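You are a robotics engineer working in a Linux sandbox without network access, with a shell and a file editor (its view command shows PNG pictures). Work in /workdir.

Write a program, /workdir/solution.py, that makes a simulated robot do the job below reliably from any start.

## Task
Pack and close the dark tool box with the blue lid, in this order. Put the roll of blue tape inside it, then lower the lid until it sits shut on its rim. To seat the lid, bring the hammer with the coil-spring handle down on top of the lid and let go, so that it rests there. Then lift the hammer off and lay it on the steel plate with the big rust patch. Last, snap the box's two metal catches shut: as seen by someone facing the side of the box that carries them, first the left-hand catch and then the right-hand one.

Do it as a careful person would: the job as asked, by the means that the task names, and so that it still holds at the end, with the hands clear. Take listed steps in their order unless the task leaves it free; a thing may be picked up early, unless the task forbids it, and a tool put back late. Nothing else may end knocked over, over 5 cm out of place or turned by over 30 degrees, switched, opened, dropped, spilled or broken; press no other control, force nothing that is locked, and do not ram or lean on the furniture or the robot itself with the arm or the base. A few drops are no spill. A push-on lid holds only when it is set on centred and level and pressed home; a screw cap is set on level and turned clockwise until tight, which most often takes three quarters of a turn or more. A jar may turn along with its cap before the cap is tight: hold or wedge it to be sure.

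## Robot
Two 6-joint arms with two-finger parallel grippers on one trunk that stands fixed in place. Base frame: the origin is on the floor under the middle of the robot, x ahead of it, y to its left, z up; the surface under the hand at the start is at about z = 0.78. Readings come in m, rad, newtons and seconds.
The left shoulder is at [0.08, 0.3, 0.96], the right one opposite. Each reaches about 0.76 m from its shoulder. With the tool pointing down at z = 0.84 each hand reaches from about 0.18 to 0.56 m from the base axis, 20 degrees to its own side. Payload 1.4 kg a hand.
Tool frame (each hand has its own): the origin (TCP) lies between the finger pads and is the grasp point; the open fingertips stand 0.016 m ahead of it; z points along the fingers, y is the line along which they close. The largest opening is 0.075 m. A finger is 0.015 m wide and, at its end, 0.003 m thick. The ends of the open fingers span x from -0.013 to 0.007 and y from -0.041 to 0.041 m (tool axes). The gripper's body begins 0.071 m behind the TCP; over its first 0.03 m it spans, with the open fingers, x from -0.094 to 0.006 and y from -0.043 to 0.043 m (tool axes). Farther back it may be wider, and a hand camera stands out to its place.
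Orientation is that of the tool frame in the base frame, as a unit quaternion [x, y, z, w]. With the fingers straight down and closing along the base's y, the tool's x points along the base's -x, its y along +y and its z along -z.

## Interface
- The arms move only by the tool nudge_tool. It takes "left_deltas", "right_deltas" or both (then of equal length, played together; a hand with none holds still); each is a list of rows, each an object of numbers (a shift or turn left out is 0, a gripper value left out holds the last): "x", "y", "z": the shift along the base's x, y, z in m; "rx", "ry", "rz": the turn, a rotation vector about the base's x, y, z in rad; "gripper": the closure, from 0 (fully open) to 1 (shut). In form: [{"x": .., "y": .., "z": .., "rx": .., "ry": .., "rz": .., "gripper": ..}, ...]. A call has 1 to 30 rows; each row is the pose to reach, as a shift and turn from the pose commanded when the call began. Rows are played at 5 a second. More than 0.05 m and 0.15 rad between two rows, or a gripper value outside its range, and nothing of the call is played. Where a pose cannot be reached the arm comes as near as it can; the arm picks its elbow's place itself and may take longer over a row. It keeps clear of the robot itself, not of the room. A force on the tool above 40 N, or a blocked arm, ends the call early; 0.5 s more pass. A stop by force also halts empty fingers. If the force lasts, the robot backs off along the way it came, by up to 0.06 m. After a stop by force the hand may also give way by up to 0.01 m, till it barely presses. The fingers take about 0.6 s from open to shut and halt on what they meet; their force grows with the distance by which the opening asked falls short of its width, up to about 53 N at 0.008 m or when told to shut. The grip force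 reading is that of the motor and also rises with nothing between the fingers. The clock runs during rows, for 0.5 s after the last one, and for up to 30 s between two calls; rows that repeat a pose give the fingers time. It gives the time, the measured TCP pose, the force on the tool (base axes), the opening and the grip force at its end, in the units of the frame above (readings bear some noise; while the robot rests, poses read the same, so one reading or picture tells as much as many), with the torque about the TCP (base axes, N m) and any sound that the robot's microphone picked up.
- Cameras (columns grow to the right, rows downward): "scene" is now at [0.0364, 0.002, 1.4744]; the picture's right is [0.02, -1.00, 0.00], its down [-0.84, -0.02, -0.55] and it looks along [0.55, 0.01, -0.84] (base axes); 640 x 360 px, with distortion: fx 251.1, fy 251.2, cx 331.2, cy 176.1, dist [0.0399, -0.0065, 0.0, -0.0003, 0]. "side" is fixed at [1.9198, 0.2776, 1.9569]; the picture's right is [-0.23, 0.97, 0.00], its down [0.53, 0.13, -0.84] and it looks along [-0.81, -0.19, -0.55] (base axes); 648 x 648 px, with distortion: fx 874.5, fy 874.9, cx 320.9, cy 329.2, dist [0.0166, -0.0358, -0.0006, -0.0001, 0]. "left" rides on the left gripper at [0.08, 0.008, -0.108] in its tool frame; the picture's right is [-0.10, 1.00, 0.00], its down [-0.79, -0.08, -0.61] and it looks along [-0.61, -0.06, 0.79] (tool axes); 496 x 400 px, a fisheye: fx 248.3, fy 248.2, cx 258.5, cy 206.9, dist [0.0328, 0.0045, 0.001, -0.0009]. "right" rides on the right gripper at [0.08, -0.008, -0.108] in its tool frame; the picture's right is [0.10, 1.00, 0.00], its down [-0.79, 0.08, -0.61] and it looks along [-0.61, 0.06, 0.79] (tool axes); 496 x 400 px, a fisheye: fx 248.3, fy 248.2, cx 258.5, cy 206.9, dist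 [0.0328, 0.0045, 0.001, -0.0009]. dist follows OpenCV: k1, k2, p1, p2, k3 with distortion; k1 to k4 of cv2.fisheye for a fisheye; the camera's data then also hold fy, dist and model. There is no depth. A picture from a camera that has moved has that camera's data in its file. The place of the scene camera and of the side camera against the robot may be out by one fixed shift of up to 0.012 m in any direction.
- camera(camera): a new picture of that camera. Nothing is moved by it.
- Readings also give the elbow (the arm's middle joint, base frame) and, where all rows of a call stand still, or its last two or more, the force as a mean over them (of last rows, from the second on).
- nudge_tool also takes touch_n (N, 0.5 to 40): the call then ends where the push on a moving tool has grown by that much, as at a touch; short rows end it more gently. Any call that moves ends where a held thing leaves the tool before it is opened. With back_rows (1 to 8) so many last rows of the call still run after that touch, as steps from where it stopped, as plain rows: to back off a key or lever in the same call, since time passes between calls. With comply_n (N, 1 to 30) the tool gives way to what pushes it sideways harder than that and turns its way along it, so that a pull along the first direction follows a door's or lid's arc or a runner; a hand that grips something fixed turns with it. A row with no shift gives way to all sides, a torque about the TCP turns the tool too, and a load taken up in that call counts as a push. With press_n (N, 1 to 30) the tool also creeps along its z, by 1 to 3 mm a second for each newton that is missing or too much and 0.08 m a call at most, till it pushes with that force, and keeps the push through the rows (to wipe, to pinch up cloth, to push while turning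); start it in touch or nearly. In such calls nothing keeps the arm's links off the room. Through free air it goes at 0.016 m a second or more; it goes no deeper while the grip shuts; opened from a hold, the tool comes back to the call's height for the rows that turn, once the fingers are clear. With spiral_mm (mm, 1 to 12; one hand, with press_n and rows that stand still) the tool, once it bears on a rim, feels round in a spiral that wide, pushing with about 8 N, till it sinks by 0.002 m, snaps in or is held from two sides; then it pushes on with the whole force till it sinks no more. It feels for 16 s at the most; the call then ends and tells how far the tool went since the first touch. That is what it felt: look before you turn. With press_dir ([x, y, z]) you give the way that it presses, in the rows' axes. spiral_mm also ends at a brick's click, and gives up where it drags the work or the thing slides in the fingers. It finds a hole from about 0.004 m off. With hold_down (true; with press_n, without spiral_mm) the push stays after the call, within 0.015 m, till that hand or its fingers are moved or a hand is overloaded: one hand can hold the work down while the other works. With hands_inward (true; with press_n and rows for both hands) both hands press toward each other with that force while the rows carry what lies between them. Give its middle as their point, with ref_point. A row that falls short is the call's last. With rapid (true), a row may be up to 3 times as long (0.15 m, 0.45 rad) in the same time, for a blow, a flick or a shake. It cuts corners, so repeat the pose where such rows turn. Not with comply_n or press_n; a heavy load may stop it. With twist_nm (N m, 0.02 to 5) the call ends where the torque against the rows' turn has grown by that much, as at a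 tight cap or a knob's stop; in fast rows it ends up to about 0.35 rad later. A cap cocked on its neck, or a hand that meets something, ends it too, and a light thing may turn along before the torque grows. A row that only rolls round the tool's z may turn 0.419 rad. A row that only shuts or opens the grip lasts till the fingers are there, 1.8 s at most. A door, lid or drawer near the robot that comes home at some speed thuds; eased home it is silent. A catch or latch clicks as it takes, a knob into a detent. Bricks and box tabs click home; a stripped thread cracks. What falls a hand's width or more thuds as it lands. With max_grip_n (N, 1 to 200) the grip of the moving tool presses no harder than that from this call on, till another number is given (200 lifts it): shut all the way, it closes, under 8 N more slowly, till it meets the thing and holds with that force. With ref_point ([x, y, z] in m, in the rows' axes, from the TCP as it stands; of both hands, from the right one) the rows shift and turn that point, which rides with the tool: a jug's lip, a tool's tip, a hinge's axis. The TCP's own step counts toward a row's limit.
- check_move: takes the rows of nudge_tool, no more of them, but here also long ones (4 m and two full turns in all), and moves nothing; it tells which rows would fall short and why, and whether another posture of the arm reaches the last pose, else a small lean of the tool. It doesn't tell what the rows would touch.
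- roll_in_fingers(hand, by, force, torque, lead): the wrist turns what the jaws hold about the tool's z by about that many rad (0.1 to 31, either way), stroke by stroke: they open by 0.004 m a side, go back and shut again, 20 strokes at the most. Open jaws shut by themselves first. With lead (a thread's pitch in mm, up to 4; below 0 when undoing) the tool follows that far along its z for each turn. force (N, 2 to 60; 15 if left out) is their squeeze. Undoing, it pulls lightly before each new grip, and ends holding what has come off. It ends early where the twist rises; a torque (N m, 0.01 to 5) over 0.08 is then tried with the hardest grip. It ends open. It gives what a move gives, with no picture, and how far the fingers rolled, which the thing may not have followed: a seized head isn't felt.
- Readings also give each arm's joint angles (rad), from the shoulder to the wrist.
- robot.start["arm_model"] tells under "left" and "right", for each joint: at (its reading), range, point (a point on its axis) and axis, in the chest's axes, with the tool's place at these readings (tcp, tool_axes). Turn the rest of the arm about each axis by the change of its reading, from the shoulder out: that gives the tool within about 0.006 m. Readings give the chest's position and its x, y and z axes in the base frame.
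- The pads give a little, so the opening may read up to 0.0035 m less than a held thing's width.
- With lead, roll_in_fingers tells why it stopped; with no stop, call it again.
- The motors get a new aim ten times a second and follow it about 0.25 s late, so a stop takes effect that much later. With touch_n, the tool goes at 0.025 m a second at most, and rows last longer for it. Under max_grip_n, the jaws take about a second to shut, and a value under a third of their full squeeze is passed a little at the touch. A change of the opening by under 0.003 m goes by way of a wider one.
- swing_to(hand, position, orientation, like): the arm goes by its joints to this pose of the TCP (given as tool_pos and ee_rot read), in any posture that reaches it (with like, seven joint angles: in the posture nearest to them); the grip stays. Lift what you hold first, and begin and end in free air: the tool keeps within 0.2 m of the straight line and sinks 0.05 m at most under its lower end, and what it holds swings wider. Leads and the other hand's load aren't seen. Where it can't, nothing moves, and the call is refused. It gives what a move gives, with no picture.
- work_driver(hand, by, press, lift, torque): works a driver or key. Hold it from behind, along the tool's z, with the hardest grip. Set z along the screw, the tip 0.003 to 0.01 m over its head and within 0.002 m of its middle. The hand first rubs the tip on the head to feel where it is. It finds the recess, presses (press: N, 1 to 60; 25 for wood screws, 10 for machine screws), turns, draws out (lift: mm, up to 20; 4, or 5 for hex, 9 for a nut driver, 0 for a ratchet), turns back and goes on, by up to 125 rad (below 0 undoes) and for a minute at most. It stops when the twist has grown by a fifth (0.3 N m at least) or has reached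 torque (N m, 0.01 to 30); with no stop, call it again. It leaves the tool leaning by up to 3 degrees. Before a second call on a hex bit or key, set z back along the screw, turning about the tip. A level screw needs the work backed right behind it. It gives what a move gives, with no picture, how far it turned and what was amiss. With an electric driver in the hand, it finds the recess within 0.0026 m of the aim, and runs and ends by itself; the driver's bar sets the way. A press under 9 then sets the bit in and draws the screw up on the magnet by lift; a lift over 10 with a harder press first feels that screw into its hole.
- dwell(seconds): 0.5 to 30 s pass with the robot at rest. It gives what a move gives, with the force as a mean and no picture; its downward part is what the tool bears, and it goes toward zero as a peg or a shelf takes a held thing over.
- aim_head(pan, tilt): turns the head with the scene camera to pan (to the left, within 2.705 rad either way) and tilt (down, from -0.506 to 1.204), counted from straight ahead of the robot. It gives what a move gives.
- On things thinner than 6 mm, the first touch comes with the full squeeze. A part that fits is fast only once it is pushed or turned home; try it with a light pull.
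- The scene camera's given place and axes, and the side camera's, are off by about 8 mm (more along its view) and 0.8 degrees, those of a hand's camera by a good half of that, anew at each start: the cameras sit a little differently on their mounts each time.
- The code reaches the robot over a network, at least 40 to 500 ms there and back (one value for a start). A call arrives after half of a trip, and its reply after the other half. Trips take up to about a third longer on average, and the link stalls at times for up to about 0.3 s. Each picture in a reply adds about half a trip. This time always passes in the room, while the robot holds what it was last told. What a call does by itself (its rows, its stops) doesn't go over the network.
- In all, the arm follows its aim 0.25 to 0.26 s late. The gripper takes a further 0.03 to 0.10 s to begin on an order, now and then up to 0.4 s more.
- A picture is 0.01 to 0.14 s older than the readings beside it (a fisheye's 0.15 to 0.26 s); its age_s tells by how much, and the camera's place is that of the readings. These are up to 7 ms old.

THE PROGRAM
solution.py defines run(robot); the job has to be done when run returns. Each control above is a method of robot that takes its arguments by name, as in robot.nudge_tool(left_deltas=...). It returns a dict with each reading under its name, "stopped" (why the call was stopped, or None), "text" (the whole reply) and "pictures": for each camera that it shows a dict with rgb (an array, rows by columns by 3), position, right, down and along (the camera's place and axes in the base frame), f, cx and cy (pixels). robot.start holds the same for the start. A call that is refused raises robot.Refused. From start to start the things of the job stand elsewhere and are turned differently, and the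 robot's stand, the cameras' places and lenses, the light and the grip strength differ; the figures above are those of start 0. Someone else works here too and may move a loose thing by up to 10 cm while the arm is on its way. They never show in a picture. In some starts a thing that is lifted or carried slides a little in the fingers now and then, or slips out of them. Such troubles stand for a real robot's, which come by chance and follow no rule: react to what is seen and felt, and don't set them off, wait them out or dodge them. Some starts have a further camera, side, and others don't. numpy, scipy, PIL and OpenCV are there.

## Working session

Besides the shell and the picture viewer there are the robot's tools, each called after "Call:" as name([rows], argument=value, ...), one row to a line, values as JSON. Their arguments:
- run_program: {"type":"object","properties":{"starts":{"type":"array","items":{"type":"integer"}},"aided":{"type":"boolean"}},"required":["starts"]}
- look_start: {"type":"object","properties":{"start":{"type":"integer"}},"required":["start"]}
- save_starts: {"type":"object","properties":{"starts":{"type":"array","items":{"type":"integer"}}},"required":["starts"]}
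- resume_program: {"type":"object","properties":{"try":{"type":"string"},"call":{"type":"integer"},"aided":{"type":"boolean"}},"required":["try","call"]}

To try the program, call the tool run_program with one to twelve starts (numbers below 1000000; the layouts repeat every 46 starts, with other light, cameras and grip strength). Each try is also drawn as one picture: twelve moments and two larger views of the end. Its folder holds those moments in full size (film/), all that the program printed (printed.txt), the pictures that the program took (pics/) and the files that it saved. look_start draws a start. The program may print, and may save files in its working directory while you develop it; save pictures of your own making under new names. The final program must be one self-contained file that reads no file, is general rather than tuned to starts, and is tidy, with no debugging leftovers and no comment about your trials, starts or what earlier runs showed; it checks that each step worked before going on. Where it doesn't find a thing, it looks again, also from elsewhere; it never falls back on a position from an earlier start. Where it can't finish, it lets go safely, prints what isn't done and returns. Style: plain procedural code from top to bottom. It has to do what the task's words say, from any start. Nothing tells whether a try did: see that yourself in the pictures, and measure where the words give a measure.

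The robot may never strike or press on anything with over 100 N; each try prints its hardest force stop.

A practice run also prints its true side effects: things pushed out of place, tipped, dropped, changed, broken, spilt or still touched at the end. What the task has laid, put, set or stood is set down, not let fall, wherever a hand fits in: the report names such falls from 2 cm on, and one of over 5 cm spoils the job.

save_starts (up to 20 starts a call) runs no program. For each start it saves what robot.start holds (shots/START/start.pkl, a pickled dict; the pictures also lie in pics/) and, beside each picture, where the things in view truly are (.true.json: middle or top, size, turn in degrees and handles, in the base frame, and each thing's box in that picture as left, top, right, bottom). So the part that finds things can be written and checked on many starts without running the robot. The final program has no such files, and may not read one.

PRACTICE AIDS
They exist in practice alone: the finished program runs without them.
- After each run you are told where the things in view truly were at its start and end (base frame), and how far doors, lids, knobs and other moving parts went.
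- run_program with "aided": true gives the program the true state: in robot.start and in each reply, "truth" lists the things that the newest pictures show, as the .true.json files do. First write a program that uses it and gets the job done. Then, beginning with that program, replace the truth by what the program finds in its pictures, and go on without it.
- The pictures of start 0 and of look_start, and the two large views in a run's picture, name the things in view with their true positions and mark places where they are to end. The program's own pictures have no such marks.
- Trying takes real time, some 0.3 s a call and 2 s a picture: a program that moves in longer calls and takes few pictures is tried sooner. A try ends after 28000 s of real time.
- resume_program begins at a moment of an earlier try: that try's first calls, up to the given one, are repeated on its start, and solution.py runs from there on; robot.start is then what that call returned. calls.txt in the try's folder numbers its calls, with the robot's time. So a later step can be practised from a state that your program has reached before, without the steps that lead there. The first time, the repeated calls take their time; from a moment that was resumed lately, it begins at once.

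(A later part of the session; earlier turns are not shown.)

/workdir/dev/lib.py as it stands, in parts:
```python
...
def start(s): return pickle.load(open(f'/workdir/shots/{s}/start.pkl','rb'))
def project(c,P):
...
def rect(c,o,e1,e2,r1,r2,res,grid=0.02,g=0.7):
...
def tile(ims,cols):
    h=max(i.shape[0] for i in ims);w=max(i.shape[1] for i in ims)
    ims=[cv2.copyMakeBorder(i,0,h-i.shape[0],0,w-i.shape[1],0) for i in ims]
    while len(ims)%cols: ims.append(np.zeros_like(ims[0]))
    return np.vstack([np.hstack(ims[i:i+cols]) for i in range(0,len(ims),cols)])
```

View /workdir/dev/m0.png

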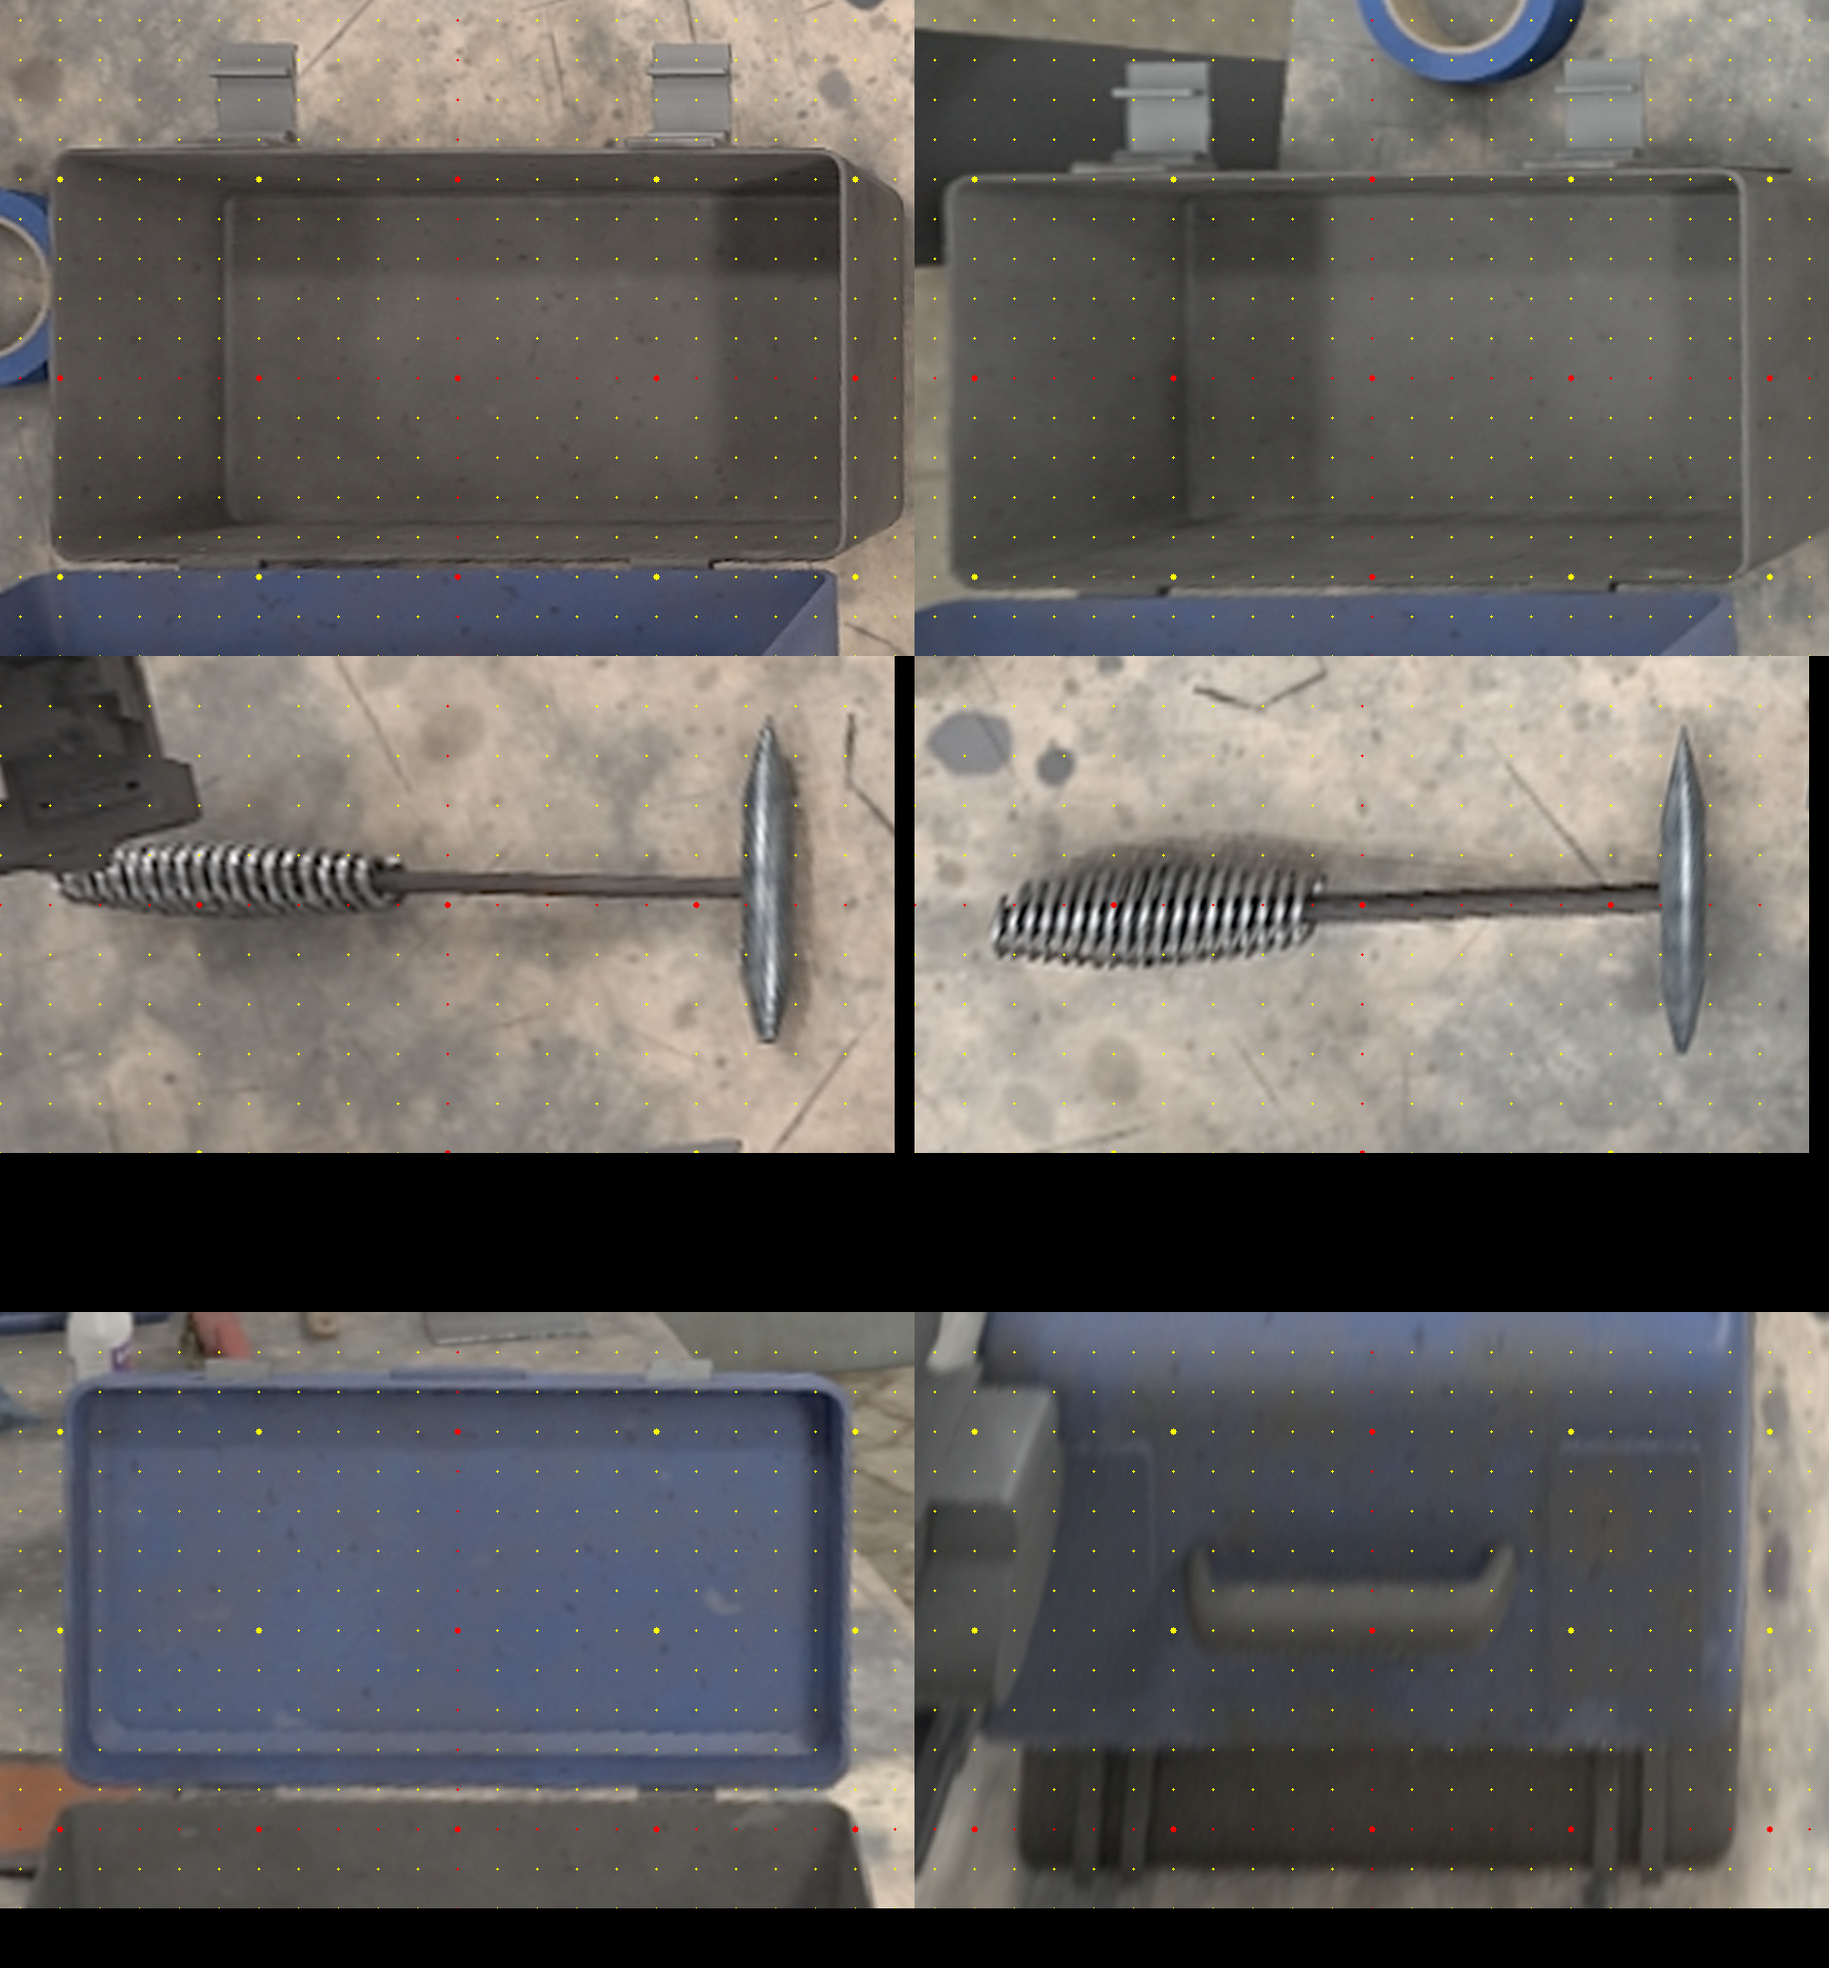

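```bash
cd /workdir; cat >> dev/lib.py <<'E'
from scipy.optimize import least_squares
import itertools
def moved_cam(c,x,about=None):
    R=Rot.from_rotvec(x[3:6]).as_matrix();c=dict(c)
    p=np.array(c['position']);a=p if about is None else np.array(about)
    c['position']=a+R@(p-a)+x[:3]
    for k in ('right','down','along'): c[k]=R@np.array(c[k])
    return c
def corners(t):
    y=np.radians(t['yaw']);R=Rot.from_euler('z',y).as_matrix()
    return np.array(t['centre'])+(np.array(list(itertools.product((-.5,.5),repeat=3)))*t['size'])@R.T
def truecam(c,things,about=None,verbose=False):
    ts=[t for t in things if 'box' in t and 'size' in t and t['tilt'] in (0,1,2,180)]
    if len(ts)<2: return None
    C=[corners(t) for t in ts];B=np.array([t['box'] for t in ts],float)
    h,w=c['rgb'].shape[:2]
    ok=(B>[-50,-50,-50,-50])&(B<[w+50,h+50,w+50,h+50])
    def res(x):
        cc=moved_cam(c,x,about);r=[]
        for k in C:
            uv=project(cc,k);r.append(np.r_[uv.min(0),uv.max(0)])
        return np.r_[((np.array(r)-B)*ok).ravel()/0.5,x[:3]/0.01,x[3:]/0.05]
    s=least_squares(res,np.zeros(6),loss='soft_l1')
    if verbose: print([t['name'] for t in ts],np.round(s.fun[:-6].reshape(-1,4)*0.5,1))
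    return moved_cam(c,s.x,about),s.x,np.median(np.abs(s.fun[:-6]))*0.5,len(ts)
E
python3 - <<'E'
import sys; sys.path.insert(0,'/workdir/dev')
from lib import *
np.set_printoptions(precision=1,suppress=True,linewidth=200)
for cam in ('scene','left','right'):
  for s in range(12):
    d=start(s);c=d['pictures'][cam]
    r=truecam(c,json.load(open(f'shots/{s}/pics/000_{cam}.true.json'))['things'],d.get(cam+'_tool_pos'),verbose=s==0)
    if r: print(cam,s,r[1][:3]*1000,np.degrees(r[1][3:]),round(r[2],2),r[3])
log=pickle.load(open('runs/004_start19/log.pkl','rb'))
for n,k,r in log:
    if 'left_tool_pos' in r: p=r['left_tool_pos']
    if n=='camera' and k['camera']=='left':
        q=truecam(r['pictures']['left'],r['truth'],p)
        if q: print(p,q[1][:3]*1000,np.degrees(q[1][3:]),round(q[2],2),q[3])
print(log[2][2]['truth'][:2]); print(log[0][2]['truth'][:2])
E
```

```text
['masking tape', 'tool box', 'chipping hammer', 'rusty base plate', 'fine grinding disc', 'tube offcut', 'fibre sanding disc', 'fibre sanding disc'] [[ -3.   -1.    1.7  -2.5]
 [  1.4   1.7  -0.9   1.2]
 [-17.2  -0.4   1.6   5. ]
 [-32.4 -26.4   0.3   0.3]
 [  0.3  -8.1  26.1   6.2]
 [ -0.7  -0.    0.3  -0.2]
 [ -8.5  -0.7   8.1   8.4]
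 [ -2.3  -0.6  11.9   5.1]]
scene 0 [-18.8 -12.3 -35.1] [ 1.1 -3.1 -0. ] 1.66 8
scene 1 [  9.7 -49.2  18.3] [2.3 0.8 1.1] 1.92 10
scene 2 [-15.7 -39.9  32.8] [1.8 0.1 1.1] 3.39 10
scene 3 [ -6.6 -17.9   4.1] [0.2 0.3 0.6] 0.76 4
scene 4 [-42.9 -22.7   0.1] [ 0.3 -1.8  1.2] 2.19 10
scene 5 [ -5.5 -40.9   1.6] [ 2.  -0.1  1.6] 3.62 9
scene 6 [ -3.1 -32.8  15.6] [ 1.1 -0.4  0.4] 1.68 10
scene 7 [-1.2 -6.6 15. ] [ 0.3 -1.1  0.1] 0.92 7
scene 8 [-60.3 -19.1   6.3] [ 0.8 -2.2  1.1] 0.66 9
scene 9 [ -7.8 -45.2  -7.9] [ 3.1 -1.   1.3] 4.84 8
scene 10 [-10.9 -20.   33.6] [1.8 1.7 1.3] 2.62 9
scene 11 [ -5.4 -16.   -3.5] [1.1 0.  0.2] 2.0 11
['masking tape', 'tool box', 'chipping hammer', 'fine grinding disc', 'fibre sanding disc', 'fibre sanding disc'] [[  0.    0.5  24.1  -0.6]
 [-32.    0.9   4.6 -19.5]
 [-29.2  -9.8  57.2  17.3]
 [-42.9  -6.4   0.7  23.3]
 [ -8.9  -8.9  10.4   3.4]
 [-19.    3.8  -0.   -0.6]]
left 0 [-26.6 -18.1   6.3] [-1.2 -4.5  1.8] 8.89 6
left 1 [-16.2  -0.5  -2.7] [ 0.7 -5.3 -0.2] 6.35 8
left 2 [-13.4 -19.8   6.1] [ 1.9 -0.1 -2.7] 6.71 9
left 3 [-4.6  7.9  9.3] [-0.8 -0.4  1.6] 5.06 3
left 4 [-5.2 -9.7 15. ] [ 1.  -0.6 -1.7] 8.93 8
left 5 [-8.9  8.6  8.6] [-1.6 -1.8 -3.1] 5.37 7
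left 6 [-8.6 -5.7 -1.8] [-1.3 -7.3  1.5] 7.51 8
left 7 [-17.    1.9  23. ] [-0.6 -3.7 -0.4] 2.78 4
left 8 [-28.8   7.1  11.7] [-5.3 -3.6 -2.3] 5.96 6
left 9 [-22.   -4.7   6.5] [-2.3 -9.  -0.2] 5.43 8
left 10 [-14.2 -26.6  10.5] [ 2.3 -0.9  1.4] 7.92 7
left 11 [-19.8 -14.   -3.9] [-1.7 -4.4  0.7] 7.92 7
['masking tape', 'tool box', 'rusty base plate', 'tube offcut', 'fibre sanding disc'] [[-15.5  -0.5   0.   35.4]
 [  0.4   0.2   0.   14.9]
 [ -1.2   0.4   7.2  -0. ]
 [ -0.5 -11.5   7.4  -0.3]
 [  0.  -24.3   0.   -0.2]]
right 0 [ -0.8   6.1 -12. ] [ 2.  -2.9 -1.4] 0.42 5
right 1 [  2.   -3.4 -23.4] [-0.4 -4.6  1.9] 1.94 9
right 2 [ -6.  -11.4 -21.5] [ 1.3 -6.2  0.7] 2.21 11
right 3 [-49.7  26.9 -33.9] [  1.8 -10.   -3.3] 0.44 3
right 4 [-141.1   11.2  -36.1] [ -7.6 -16.1  -8.4] 0.13 4
right 5 [-11.5 -14.4  -3.6] [ 3.1 -7.3 -2.5] 0.68 4
right 6 [-8.9  1.  -6.6] [ 1.1 -5.4 -0.7] 0.46 4
right 7 [-10.   -1.3  -7.3] [ 0.8 -5.1 -1.2] 3.23 4
right 8 [-10.7   4.5 -43. ] [  2.4 -17.2  -4.7] 2.99 5
right 9 [ -8.9   0.6 -11.2] [-0.  -3.4 -0.3] 2.98 9
right 10 [  5.4  -4.5 -14.2] [3.1 0.3 0.6] 0.59 5
right 11 [  4.6 -23.3  72.5] [11.3  6.6  0.3] 2.51 5
[{'name': 'masking tape', 'centre': [0.311, 0.18, 0.792], 'size': [0.112, 0.112, 0.025], 'yaw': -155.0, 'tilt': 0, 'foot_top_z': [0.78, 0.805]}, {'name': 'tool box', 'centre': [0.683, -0.066, 0.841], 'size': [0.4, 0.208, 0.123], 'yaw': -166.0, 'tilt': 0, 'foot_top_z': [0.78, 0.903]}]
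[{'name': 'masking tape', 'centre': [0.311, 0.18, 0.792], 'size': [0.112, 0.112, 0.025], 'yaw': -155.0, 'tilt': 0, 'foot_top_z': [0.78, 0.805]}, {'name': 'tool box', 'centre': [0.683, -0.066, 0.841], 'size': [0.4, 0.208, 0.123], 'yaw': -166.0, 'tilt': 0, 'foot_top_z': [0.78, 0.903]}]
```

```bash
cd /workdir; cat > solution.py <<'E'
import time, pickle, numpy as np
from scipy.spatial.transform import Rotation as Rot
def ori(yaw=0,pitch=0,roll=0):
    R0=np.diag([-1.,1,-1])
    return Rot.from_euler('z',yaw,degrees=True).as_matrix()@Rot.from_euler('y',-pitch,degrees=True).as_matrix()@R0@Rot.from_euler('z',roll,degrees=True).as_matrix()
def run(robot):
    log=[]
    def call(name,**k):
        try: r=getattr(robot,name)(**k)
        except robot.Refused as e:
            print(name,'refused',e); return None
        log.append((name,k,r)); return r
    def sw(h,p,R):
        r=call('swing_to',hand=h,position=list(p),orientation=list(Rot.from_matrix(R).as_quat()))
        call('dwell',seconds=0.5)
        if r: print(h,p,r[h+'_tool_pos'],r[h+'_joint angles'])
    def cam(*a):
        for c in a: call('camera',camera=c)
    call('nudge_tool',left_deltas=[{'z':0.04*i} for i in range(1,4)])
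    sw('left',(0.55,0.5,1.27),ori(15,90,0+35)); cam('side')
    sw('left',(0.55,0.5,1.27),ori(15,90,-55)); cam('side')
    sw('left',(0.55,0.5,1.27),ori(0,90,55)); cam('side')
    sw('left',(0.55,0.5,1.27),ori(0,90,-35)); cam('side')
    call('nudge_tool',left_deltas=[{'gripper':1.0}]); cam('side')
    sw('left',(0.55,0.5,1.27),ori(0,90,55)); cam('side')
    call('nudge_tool',left_deltas=[{'gripper':0.0}])
    sw('left',(0.5,0.3,1.0),ori(-20,20,0)); cam('left')
    sw('right',(0.36,-0.36,1.0),ori(10,40,0)); cam('right')
    sw('right',(0.42,-0.36,1.05),ori(14,50,0)); cam('right')
    sw('right',(0.55,-0.42,1.05),ori(30,45,0)); cam('right')
    sw('right',(0.64,-0.42,1.0),ori(30,60,-60)); cam('right','side','scene')
    sw('right',(0.64,-0.42,1.0),ori(30,60,60)); cam('right','side','scene')
    sw('right',(0.3,-0.45,1.05),ori(-20,10,0)); cam('right','scene')
    pickle.dump(log,open('log.pkl','wb'))
E
```

```text
(no output)
```

Call:
run_program(starts=[19], aided=true)

```text
start 19: the program ran to its end; ended at 37 s after 45 calls; force stops 0; side effects: none; picture: runs/005_start19/film.png
truly, at the start (base frame, m): masking tape middle [0.311, 0.18, 0.792], turned -155.0 degrees; tool box middle [0.683, -0.066, 0.841], turned -166.0 degrees; tool box lid middle [0.725, -0.235, 0.998], turned to 105.0 degrees (shut 0.0, open 105.0); chipping hammer middle [0.652, 0.247, 0.794], turned -83.0 degrees; rusty base plate middle [0.501, -0.391, 0.784], turned 17.0 degrees; left tool box catch middle [0.76, 0.087, 0.879], turned to 90.0 degrees (shut 0.0, open 90.0); right tool box catch middle [0.543, 0.033, 0.879], turned to 90.0 degrees (shut 0.0, open 90.0); fine grinding disc middle [0.548, 0.52, 0.789], turned 120.0 degrees; small bolt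 middle [0.424, 0.6, 0.784], turned 90.0 degrees; small bolt middle [0.464, 0.6, 0.784], turned 90.0 degrees; tube offcut middle [0.645, -0.5, 0.792], turned -170.0 degrees; wire brush middle [0.7, 0.55, 0.8], turned 90.0 degrees; fibre sanding disc middle [0.568, 0.681, 0.782], turned 120.0 degrees; fibre sanding disc middle [0.559, 0.691, 0.784], turned 160.0 degrees
truly, at the end (base frame, m): masking tape middle [0.311, 0.18, 0.792], turned -155.0 degrees; tool box middle [0.683, -0.066, 0.841], turned -166.0 degrees; tool box lid middle [0.725, -0.235, 0.998], turned to 105.0 degrees (shut 0.0, open 105.0); chipping hammer middle [0.652, 0.247, 0.794], turned -83.0 degrees; rusty base plate middle [0.501, -0.391, 0.784], turned 17.0 degrees; left tool box catch middle [0.76, 0.087, 0.879], turned to 90.0 degrees (shut 0.0, open 90.0); right tool box catch middle [0.543, 0.033, 0.879], turned to 90.0 degrees (shut 0.0, open 90.0); fine grinding disc middle [0.548, 0.52, 0.789], turned 120.0 degrees; tube offcut middle [0.56, -0.52, 0.792], turned 110.0 degrees; vice jaw middle [0.248, -0.76, 0.85], slid to -0.0 (shut 0.0, open 0.08); spindle lock button middle [0.875, 0.295, 0.87], slid to -0.0 (shut 0.0, open 0.004); wire brush middle [0.7, 0.55, 0.8], turned 90.0 degrees; vice screw bar middle [0.173, -0.76, 0.826], turned to -0.0 degrees (shut 0.0, open 200.0); coarse grinding disc middle [0.857, 0.283, 0.797], turned -171.0 degrees; tube offcut middle [0.6, -0.585, 0.792], turned 150.0 degrees; tube offcut middle [0.645, -0.5, 0.792], turned -170.0 degrees
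truly, parts that move: tool box lid turns from 0 (shut) to 105 (open) degrees: 105 at the start, 105 to 105 on the way, 105 at the end; left tool box catch turns from 0 (shut) to 90 (open) degrees: 90 at the start, 90 to 90 on the way, 90 at the end; right tool box catch turns from 0 (shut) to 90 (open) degrees: 90 at the start, 90 to 90 on the way, 90 at the end; spindle lock button slides from 0 (shut) to 4 (open) mm: -0 at the start, -0 to -0 on the way, -0 at the end; vice jaw slides from 0 (shut) to 80 (open) mm: -0 at the start, -0 to -0 on the way, -0 at the end; vice screw bar turns from 0 (shut) to 200 (open) degrees: -0 at the start, -0 to -0 on the way, -0 at the end
left (0.55, 0.5, 1.27) [0.5503, 0.4996, 1.2757] [-0.372, 0.112, 0.0, 1.354, 0.089, 1.464, -0.611]
left (0.55, 0.5, 1.27) [0.5482, 0.4977, 1.2738] [-0.536, 0.136, 0.0, 1.365, 0.065, 1.297, 0.958]
left (0.55, 0.5, 1.27) [0.5513, 0.5042, 1.2654] [-0.471, 0.112, 0.0, 1.415, 0.052, 1.112, -0.953]
left (0.55, 0.5, 1.27) [0.5493, 0.4977, 1.2712] [-0.604, 0.239, 0.0, 1.206, 0.12, 0.967, 0.611]
left (0.55, 0.5, 1.27) [0.5517, 0.5027, 1.2673] [-0.473, 0.115, 0.0, 1.405, 0.061, 1.096, -0.955]
left (0.5, 0.3, 1.0) [0.4975, 0.2986, 0.9966] [-0.014, 0.539, 0.0, 1.066, 1.223, 1.436, -0.349]
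right (0.36, -0.36, 1.0) [0.3606, -0.3608, 1.0002] [-0.309, -0.291, 0.0, 2.091, 0.705, 1.272, -0.38]
right (0.42, -0.36, 1.05) [0.4169, -0.3603, 1.0484] [-0.307, -0.187, 0.0, 1.909, 0.634, 1.168, -0.38]
right (0.55, -0.42, 1.05) [0.549, -0.4191, 1.0526] [-0.37, 0.59, 0.0, 0.88, 1.108, 0.995, -0.724]
right (0.64, -0.42, 1.0) [0.6408, -0.4232, 0.9981] [-0.335, 0.593, 0.0, 1.33, 0.375, 0.864, -1.567]
right (0.64, -0.42, 1.0) [0.6398, -0.4191, 1.0047] [-0.424, 0.894, 0.0, 0.785, 0.658, 0.796, 0.435]
right (0.3, -0.45, 1.05) [0.2998, -0.4483, 1.0513] [-0.546, 0.089, 0.0, 1.429, 1.459, 1.534, -0.188]
```

```bash
cd /workdir; python3 - <<'E'
import sys; sys.path.insert(0,'/workdir/dev')
from lib import *
log=pickle.load(open('runs/005_start19/log.pkl','rb'))
ims=[];rs=[]
for n,k,r in log:
    if 'left_tool_pos' in r: p=np.array(r['left_tool_pos']);R=Rot.from_quat(r['left_ee_rot']).as_matrix()
    if n=='camera' and k['camera']=='side' and len(ims)<6:
        c=r['pictures']['side'];d=R.T@(p-0.1*R[:,2]-c['position']);d/=np.linalg.norm(d)
        ax=0 if abs(d[1])>abs(d[0]) else 1
        print(d,ax)
        ims.append(rect(c,p-(0.04*R[:,0] if ax==1 else 0),R[:,2],R[:,ax],(-.3,.04),(-.15,.13),0.0005,g=0.5))
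    if n=='camera' and k['camera']=='right': rs.append(cv2.resize(r['pictures']['right']['rgb'][:,:,::-1],None,fx=1.3,fy=1.3))
cv2.imwrite('dev/m0.png',tile(ims,3));cv2.imwrite('dev/m1.png',tile(rs,3))
E
```

```text
[ 0.11119449 -0.93925454 -0.32471016] 0
[ 0.94232593  0.11052803 -0.31591992] 1
[-0.18974673 -0.97346662 -0.12790202] 0
[ 0.96563475 -0.22202719 -0.13510534] 1
[ 0.96649744 -0.21850723 -0.13467476] 1
[-0.19819323 -0.9730546  -0.11783118] 0
```

View /workdir/dev/m0.png

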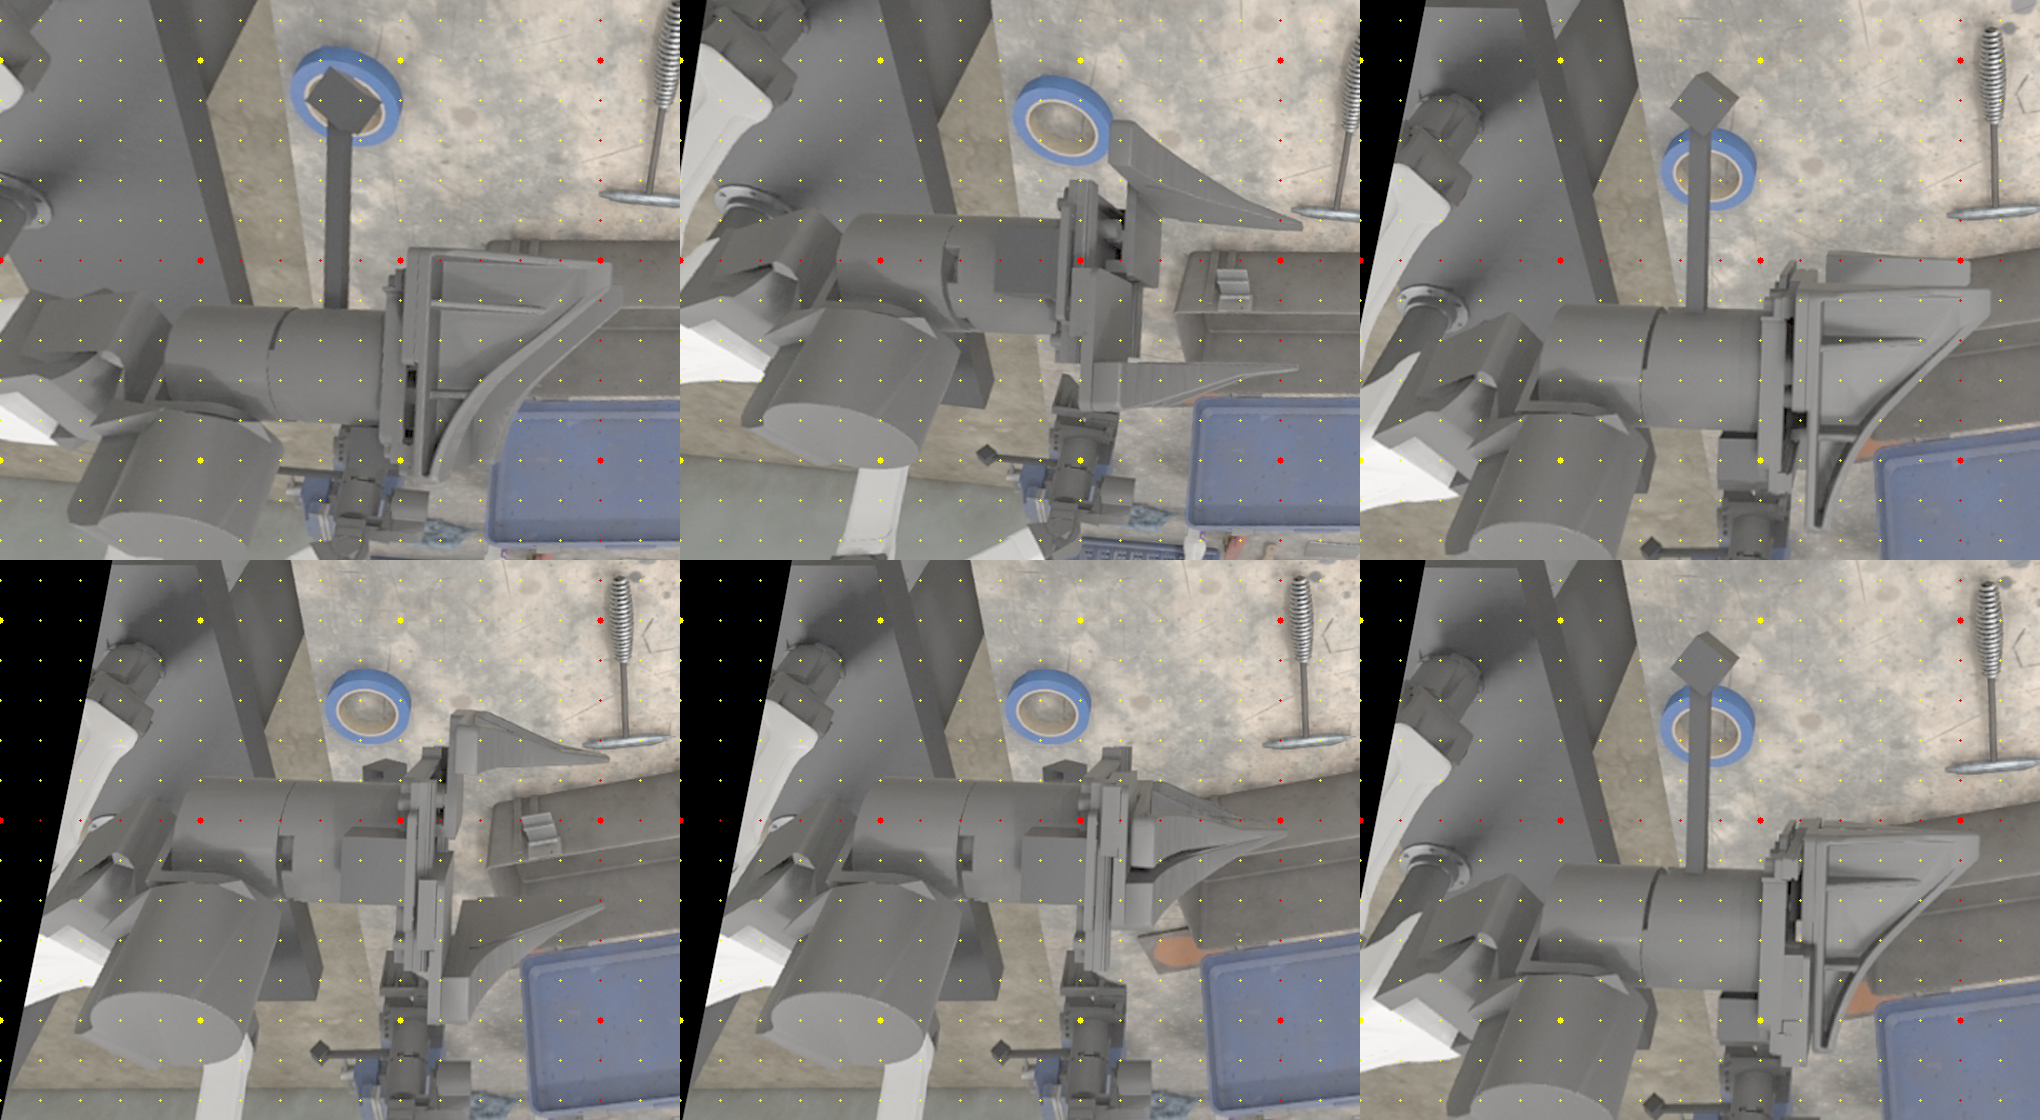

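View /workdir/dev/m1.png

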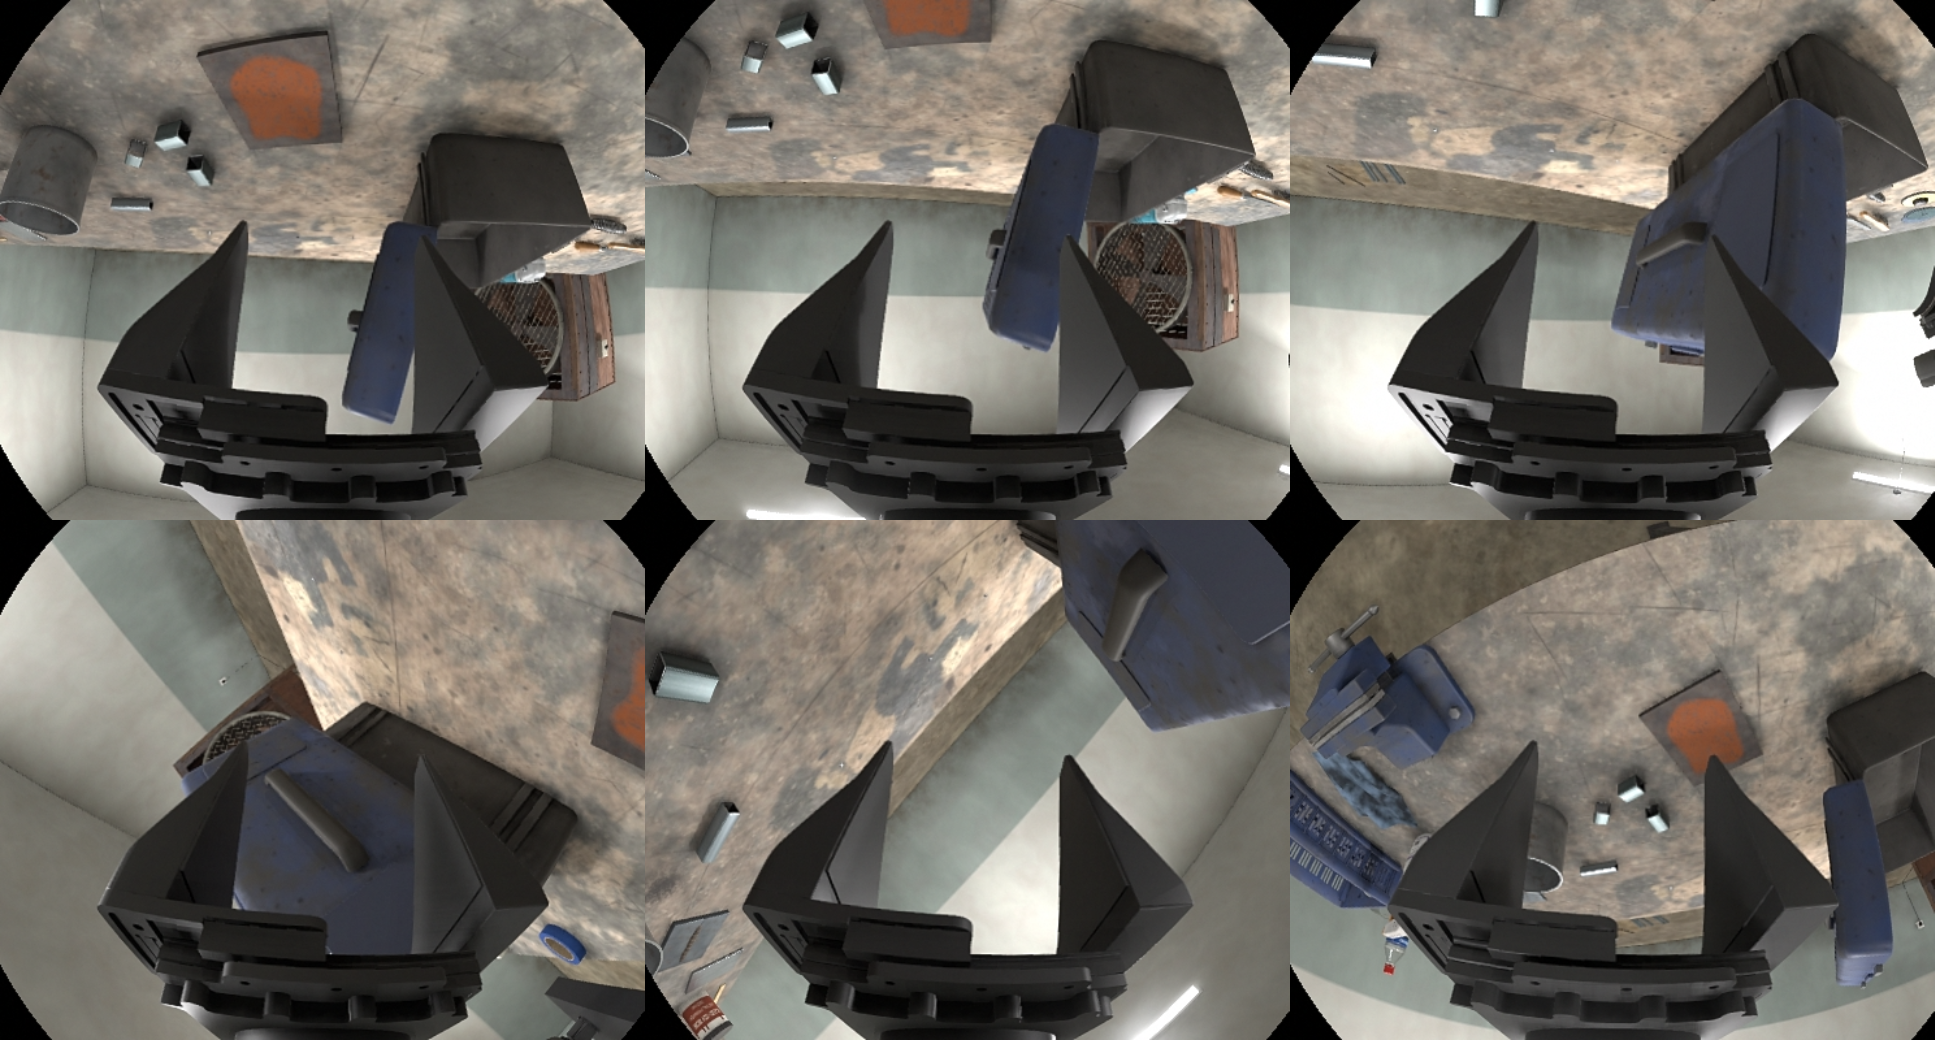

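```bash
cd /workdir; python3 - <<'E'
import sys; sys.path.insert(0,'/workdir/dev')
from lib import *
import collections
A=collections.defaultdict(list);off=[]
for s in range(46):
    seen={}
    for f in glob.glob(f'shots/{s}/pics/*.true.json'):
        for t in json.load(open(f))['things']: seen[(t['name'],tuple(t['centre']))]=t
    pl=[t for t in seen.values() if t['name']=='rusty base plate'][0]
    for t in seen.values(): A[t['name']].append(t['centre']+[t.get('yaw',0)])
    d=[np.hypot(*(np.array(t['centre'])-pl['centre'])[:2]) for t in seen.values() if t['name']=='tube offcut']
    off.append(round(min(d),2) if d else None)
for k,v in A.items():
    v=np.array(v);print(k,len(v),v.min(0),v.max(0))
print(off)
print(sorted(set((a[0],a[1]) for a in A['fine grinding disc'])))
ims=[]
for s in (2,6):
    c=start(s)['pictures']['side' if s==2 else 'scene']
    ims.append(rect(c,[0,0,0.89],[0,-1,0],[1,0,0],(-.5,.5),(-.2,.3),0.001,g=0.5))
for s in (1,16):
    c=start(s)['pictures']['side']
    ims.append(rect(c,[0,0,0.89],[0,-1,0],[1,0,0],(-.5,.5),(-.2,.3),0.001,g=0.5))
cv2.imwrite('dev/m0.png',tile(ims,2))
E
```

```text
masking tape 46 [ 2.49e-01 -1.02e-01  7.92e-01 -1.77e+02] [  0.551   0.25    0.792 168.   ]
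tool box 46 [   0.47    -0.277    0.841 -180.   ] [6.83e-01 6.30e-02 8.41e-01 1.80e+02]
tool box lid 46 [ 0.47  -0.452  0.998  0.   ] [ 0.725 -0.112  0.998  0.   ]
chipping hammer 46 [ 3.94e-01  9.70e-02  7.94e-01 -1.80e+02] [  0.652   0.37    0.794 175.   ]
rusty base plate 46 [   0.275   -0.553    0.784 -179.   ] [  0.648  -0.232   0.784 178.   ]
left tool box catch 46 [ 0.58  -0.145  0.879  0.   ] [0.804 0.193 0.879 0.   ]
right tool box catch 46 [ 0.358 -0.15   0.879  0.   ] [0.594 0.212 0.879 0.   ]
small bolt 92 [ 0.324  0.5    0.784 90.   ] [ 0.664  0.7    0.784 90.   ]
fine grinding disc 46 [  0.448   0.42    0.789 120.   ] [  0.748   0.62    0.789 120.   ]
tube offcut 108 [   0.46    -0.685    0.792 -170.   ] [  0.76   -0.4     0.792 150.   ]
fibre sanding disc 77 [ 0.459  0.581  0.781 90.   ] [  0.618   0.691   0.784 160.   ]
vice jaw 12 [ 0.198 -0.81   0.85   0.   ] [ 0.448 -0.66   0.85   0.   ]
wire brush 37 [ 0.6   0.45  0.8  90.  ] [ 0.75  0.6   0.8  90.  ]
flat file 15 [ 0.68   0.458  0.789 90.   ] [ 0.78   0.508  0.789 90.   ]
vice screw bar 6 [ 0.123 -0.81   0.826  0.   ] [ 0.373 -0.66   0.826  0.   ]
offcut tin 7 [ 0.55  -0.72   0.835 90.   ] [ 0.7   -0.62   0.835 90.   ]
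coarse grinding disc 3 [   0.757    0.183    0.797 -171.   ] [   0.807    0.333    0.797 -171.   ]
socket switch 5 [0.274 0.645 0.834 0.   ] [0.374 0.695 0.834 0.   ]
[np.float64(0.21), np.float64(0.22), np.float64(0.18), np.float64(0.22), np.float64(0.19), np.float64(0.14), np.float64(0.31), np.float64(0.27), np.float64(0.22), np.float64(0.18), np.float64(0.14), np.float64(0.23), np.float64(0.33), np.float64(0.19), np.float64(0.34), np.float64(0.16), None, np.float64(0.15), np.float64(0.15), np.float64(0.18), np.float64(0.33), np.float64(0.17), np.float64(0.16), np.float64(0.36), np.float64(0.21), np.float64(0.18), np.float64(0.3), np.float64(0.23), np.float64(0.24), np.float64(0.24), np.float64(0.22), np.float64(0.27), np.float64(0.27), np.float64(0.17), np.float64(0.22), np.float64(0.17), np.float64(0.21), np.float64(0.23), np.float64(0.16), np.float64(0.27), np.float64(0.18), np.float64(0.26), np.float64(0.26), np.float64(0.15), np.float64(0.3), np.float64(0.2)]
[(0.448, 0.42), (0.448, 0.47), (0.498, 0.42), (0.498, 0.47), (0.498, 0.52), (0.498, 0.57), (0.548, 0.42), (0.548, 0.47), (0.548, 0.52), (0.548, 0.62), (0.598, 0.47), (0.648, 0.62), (0.748, 0.52)]
```

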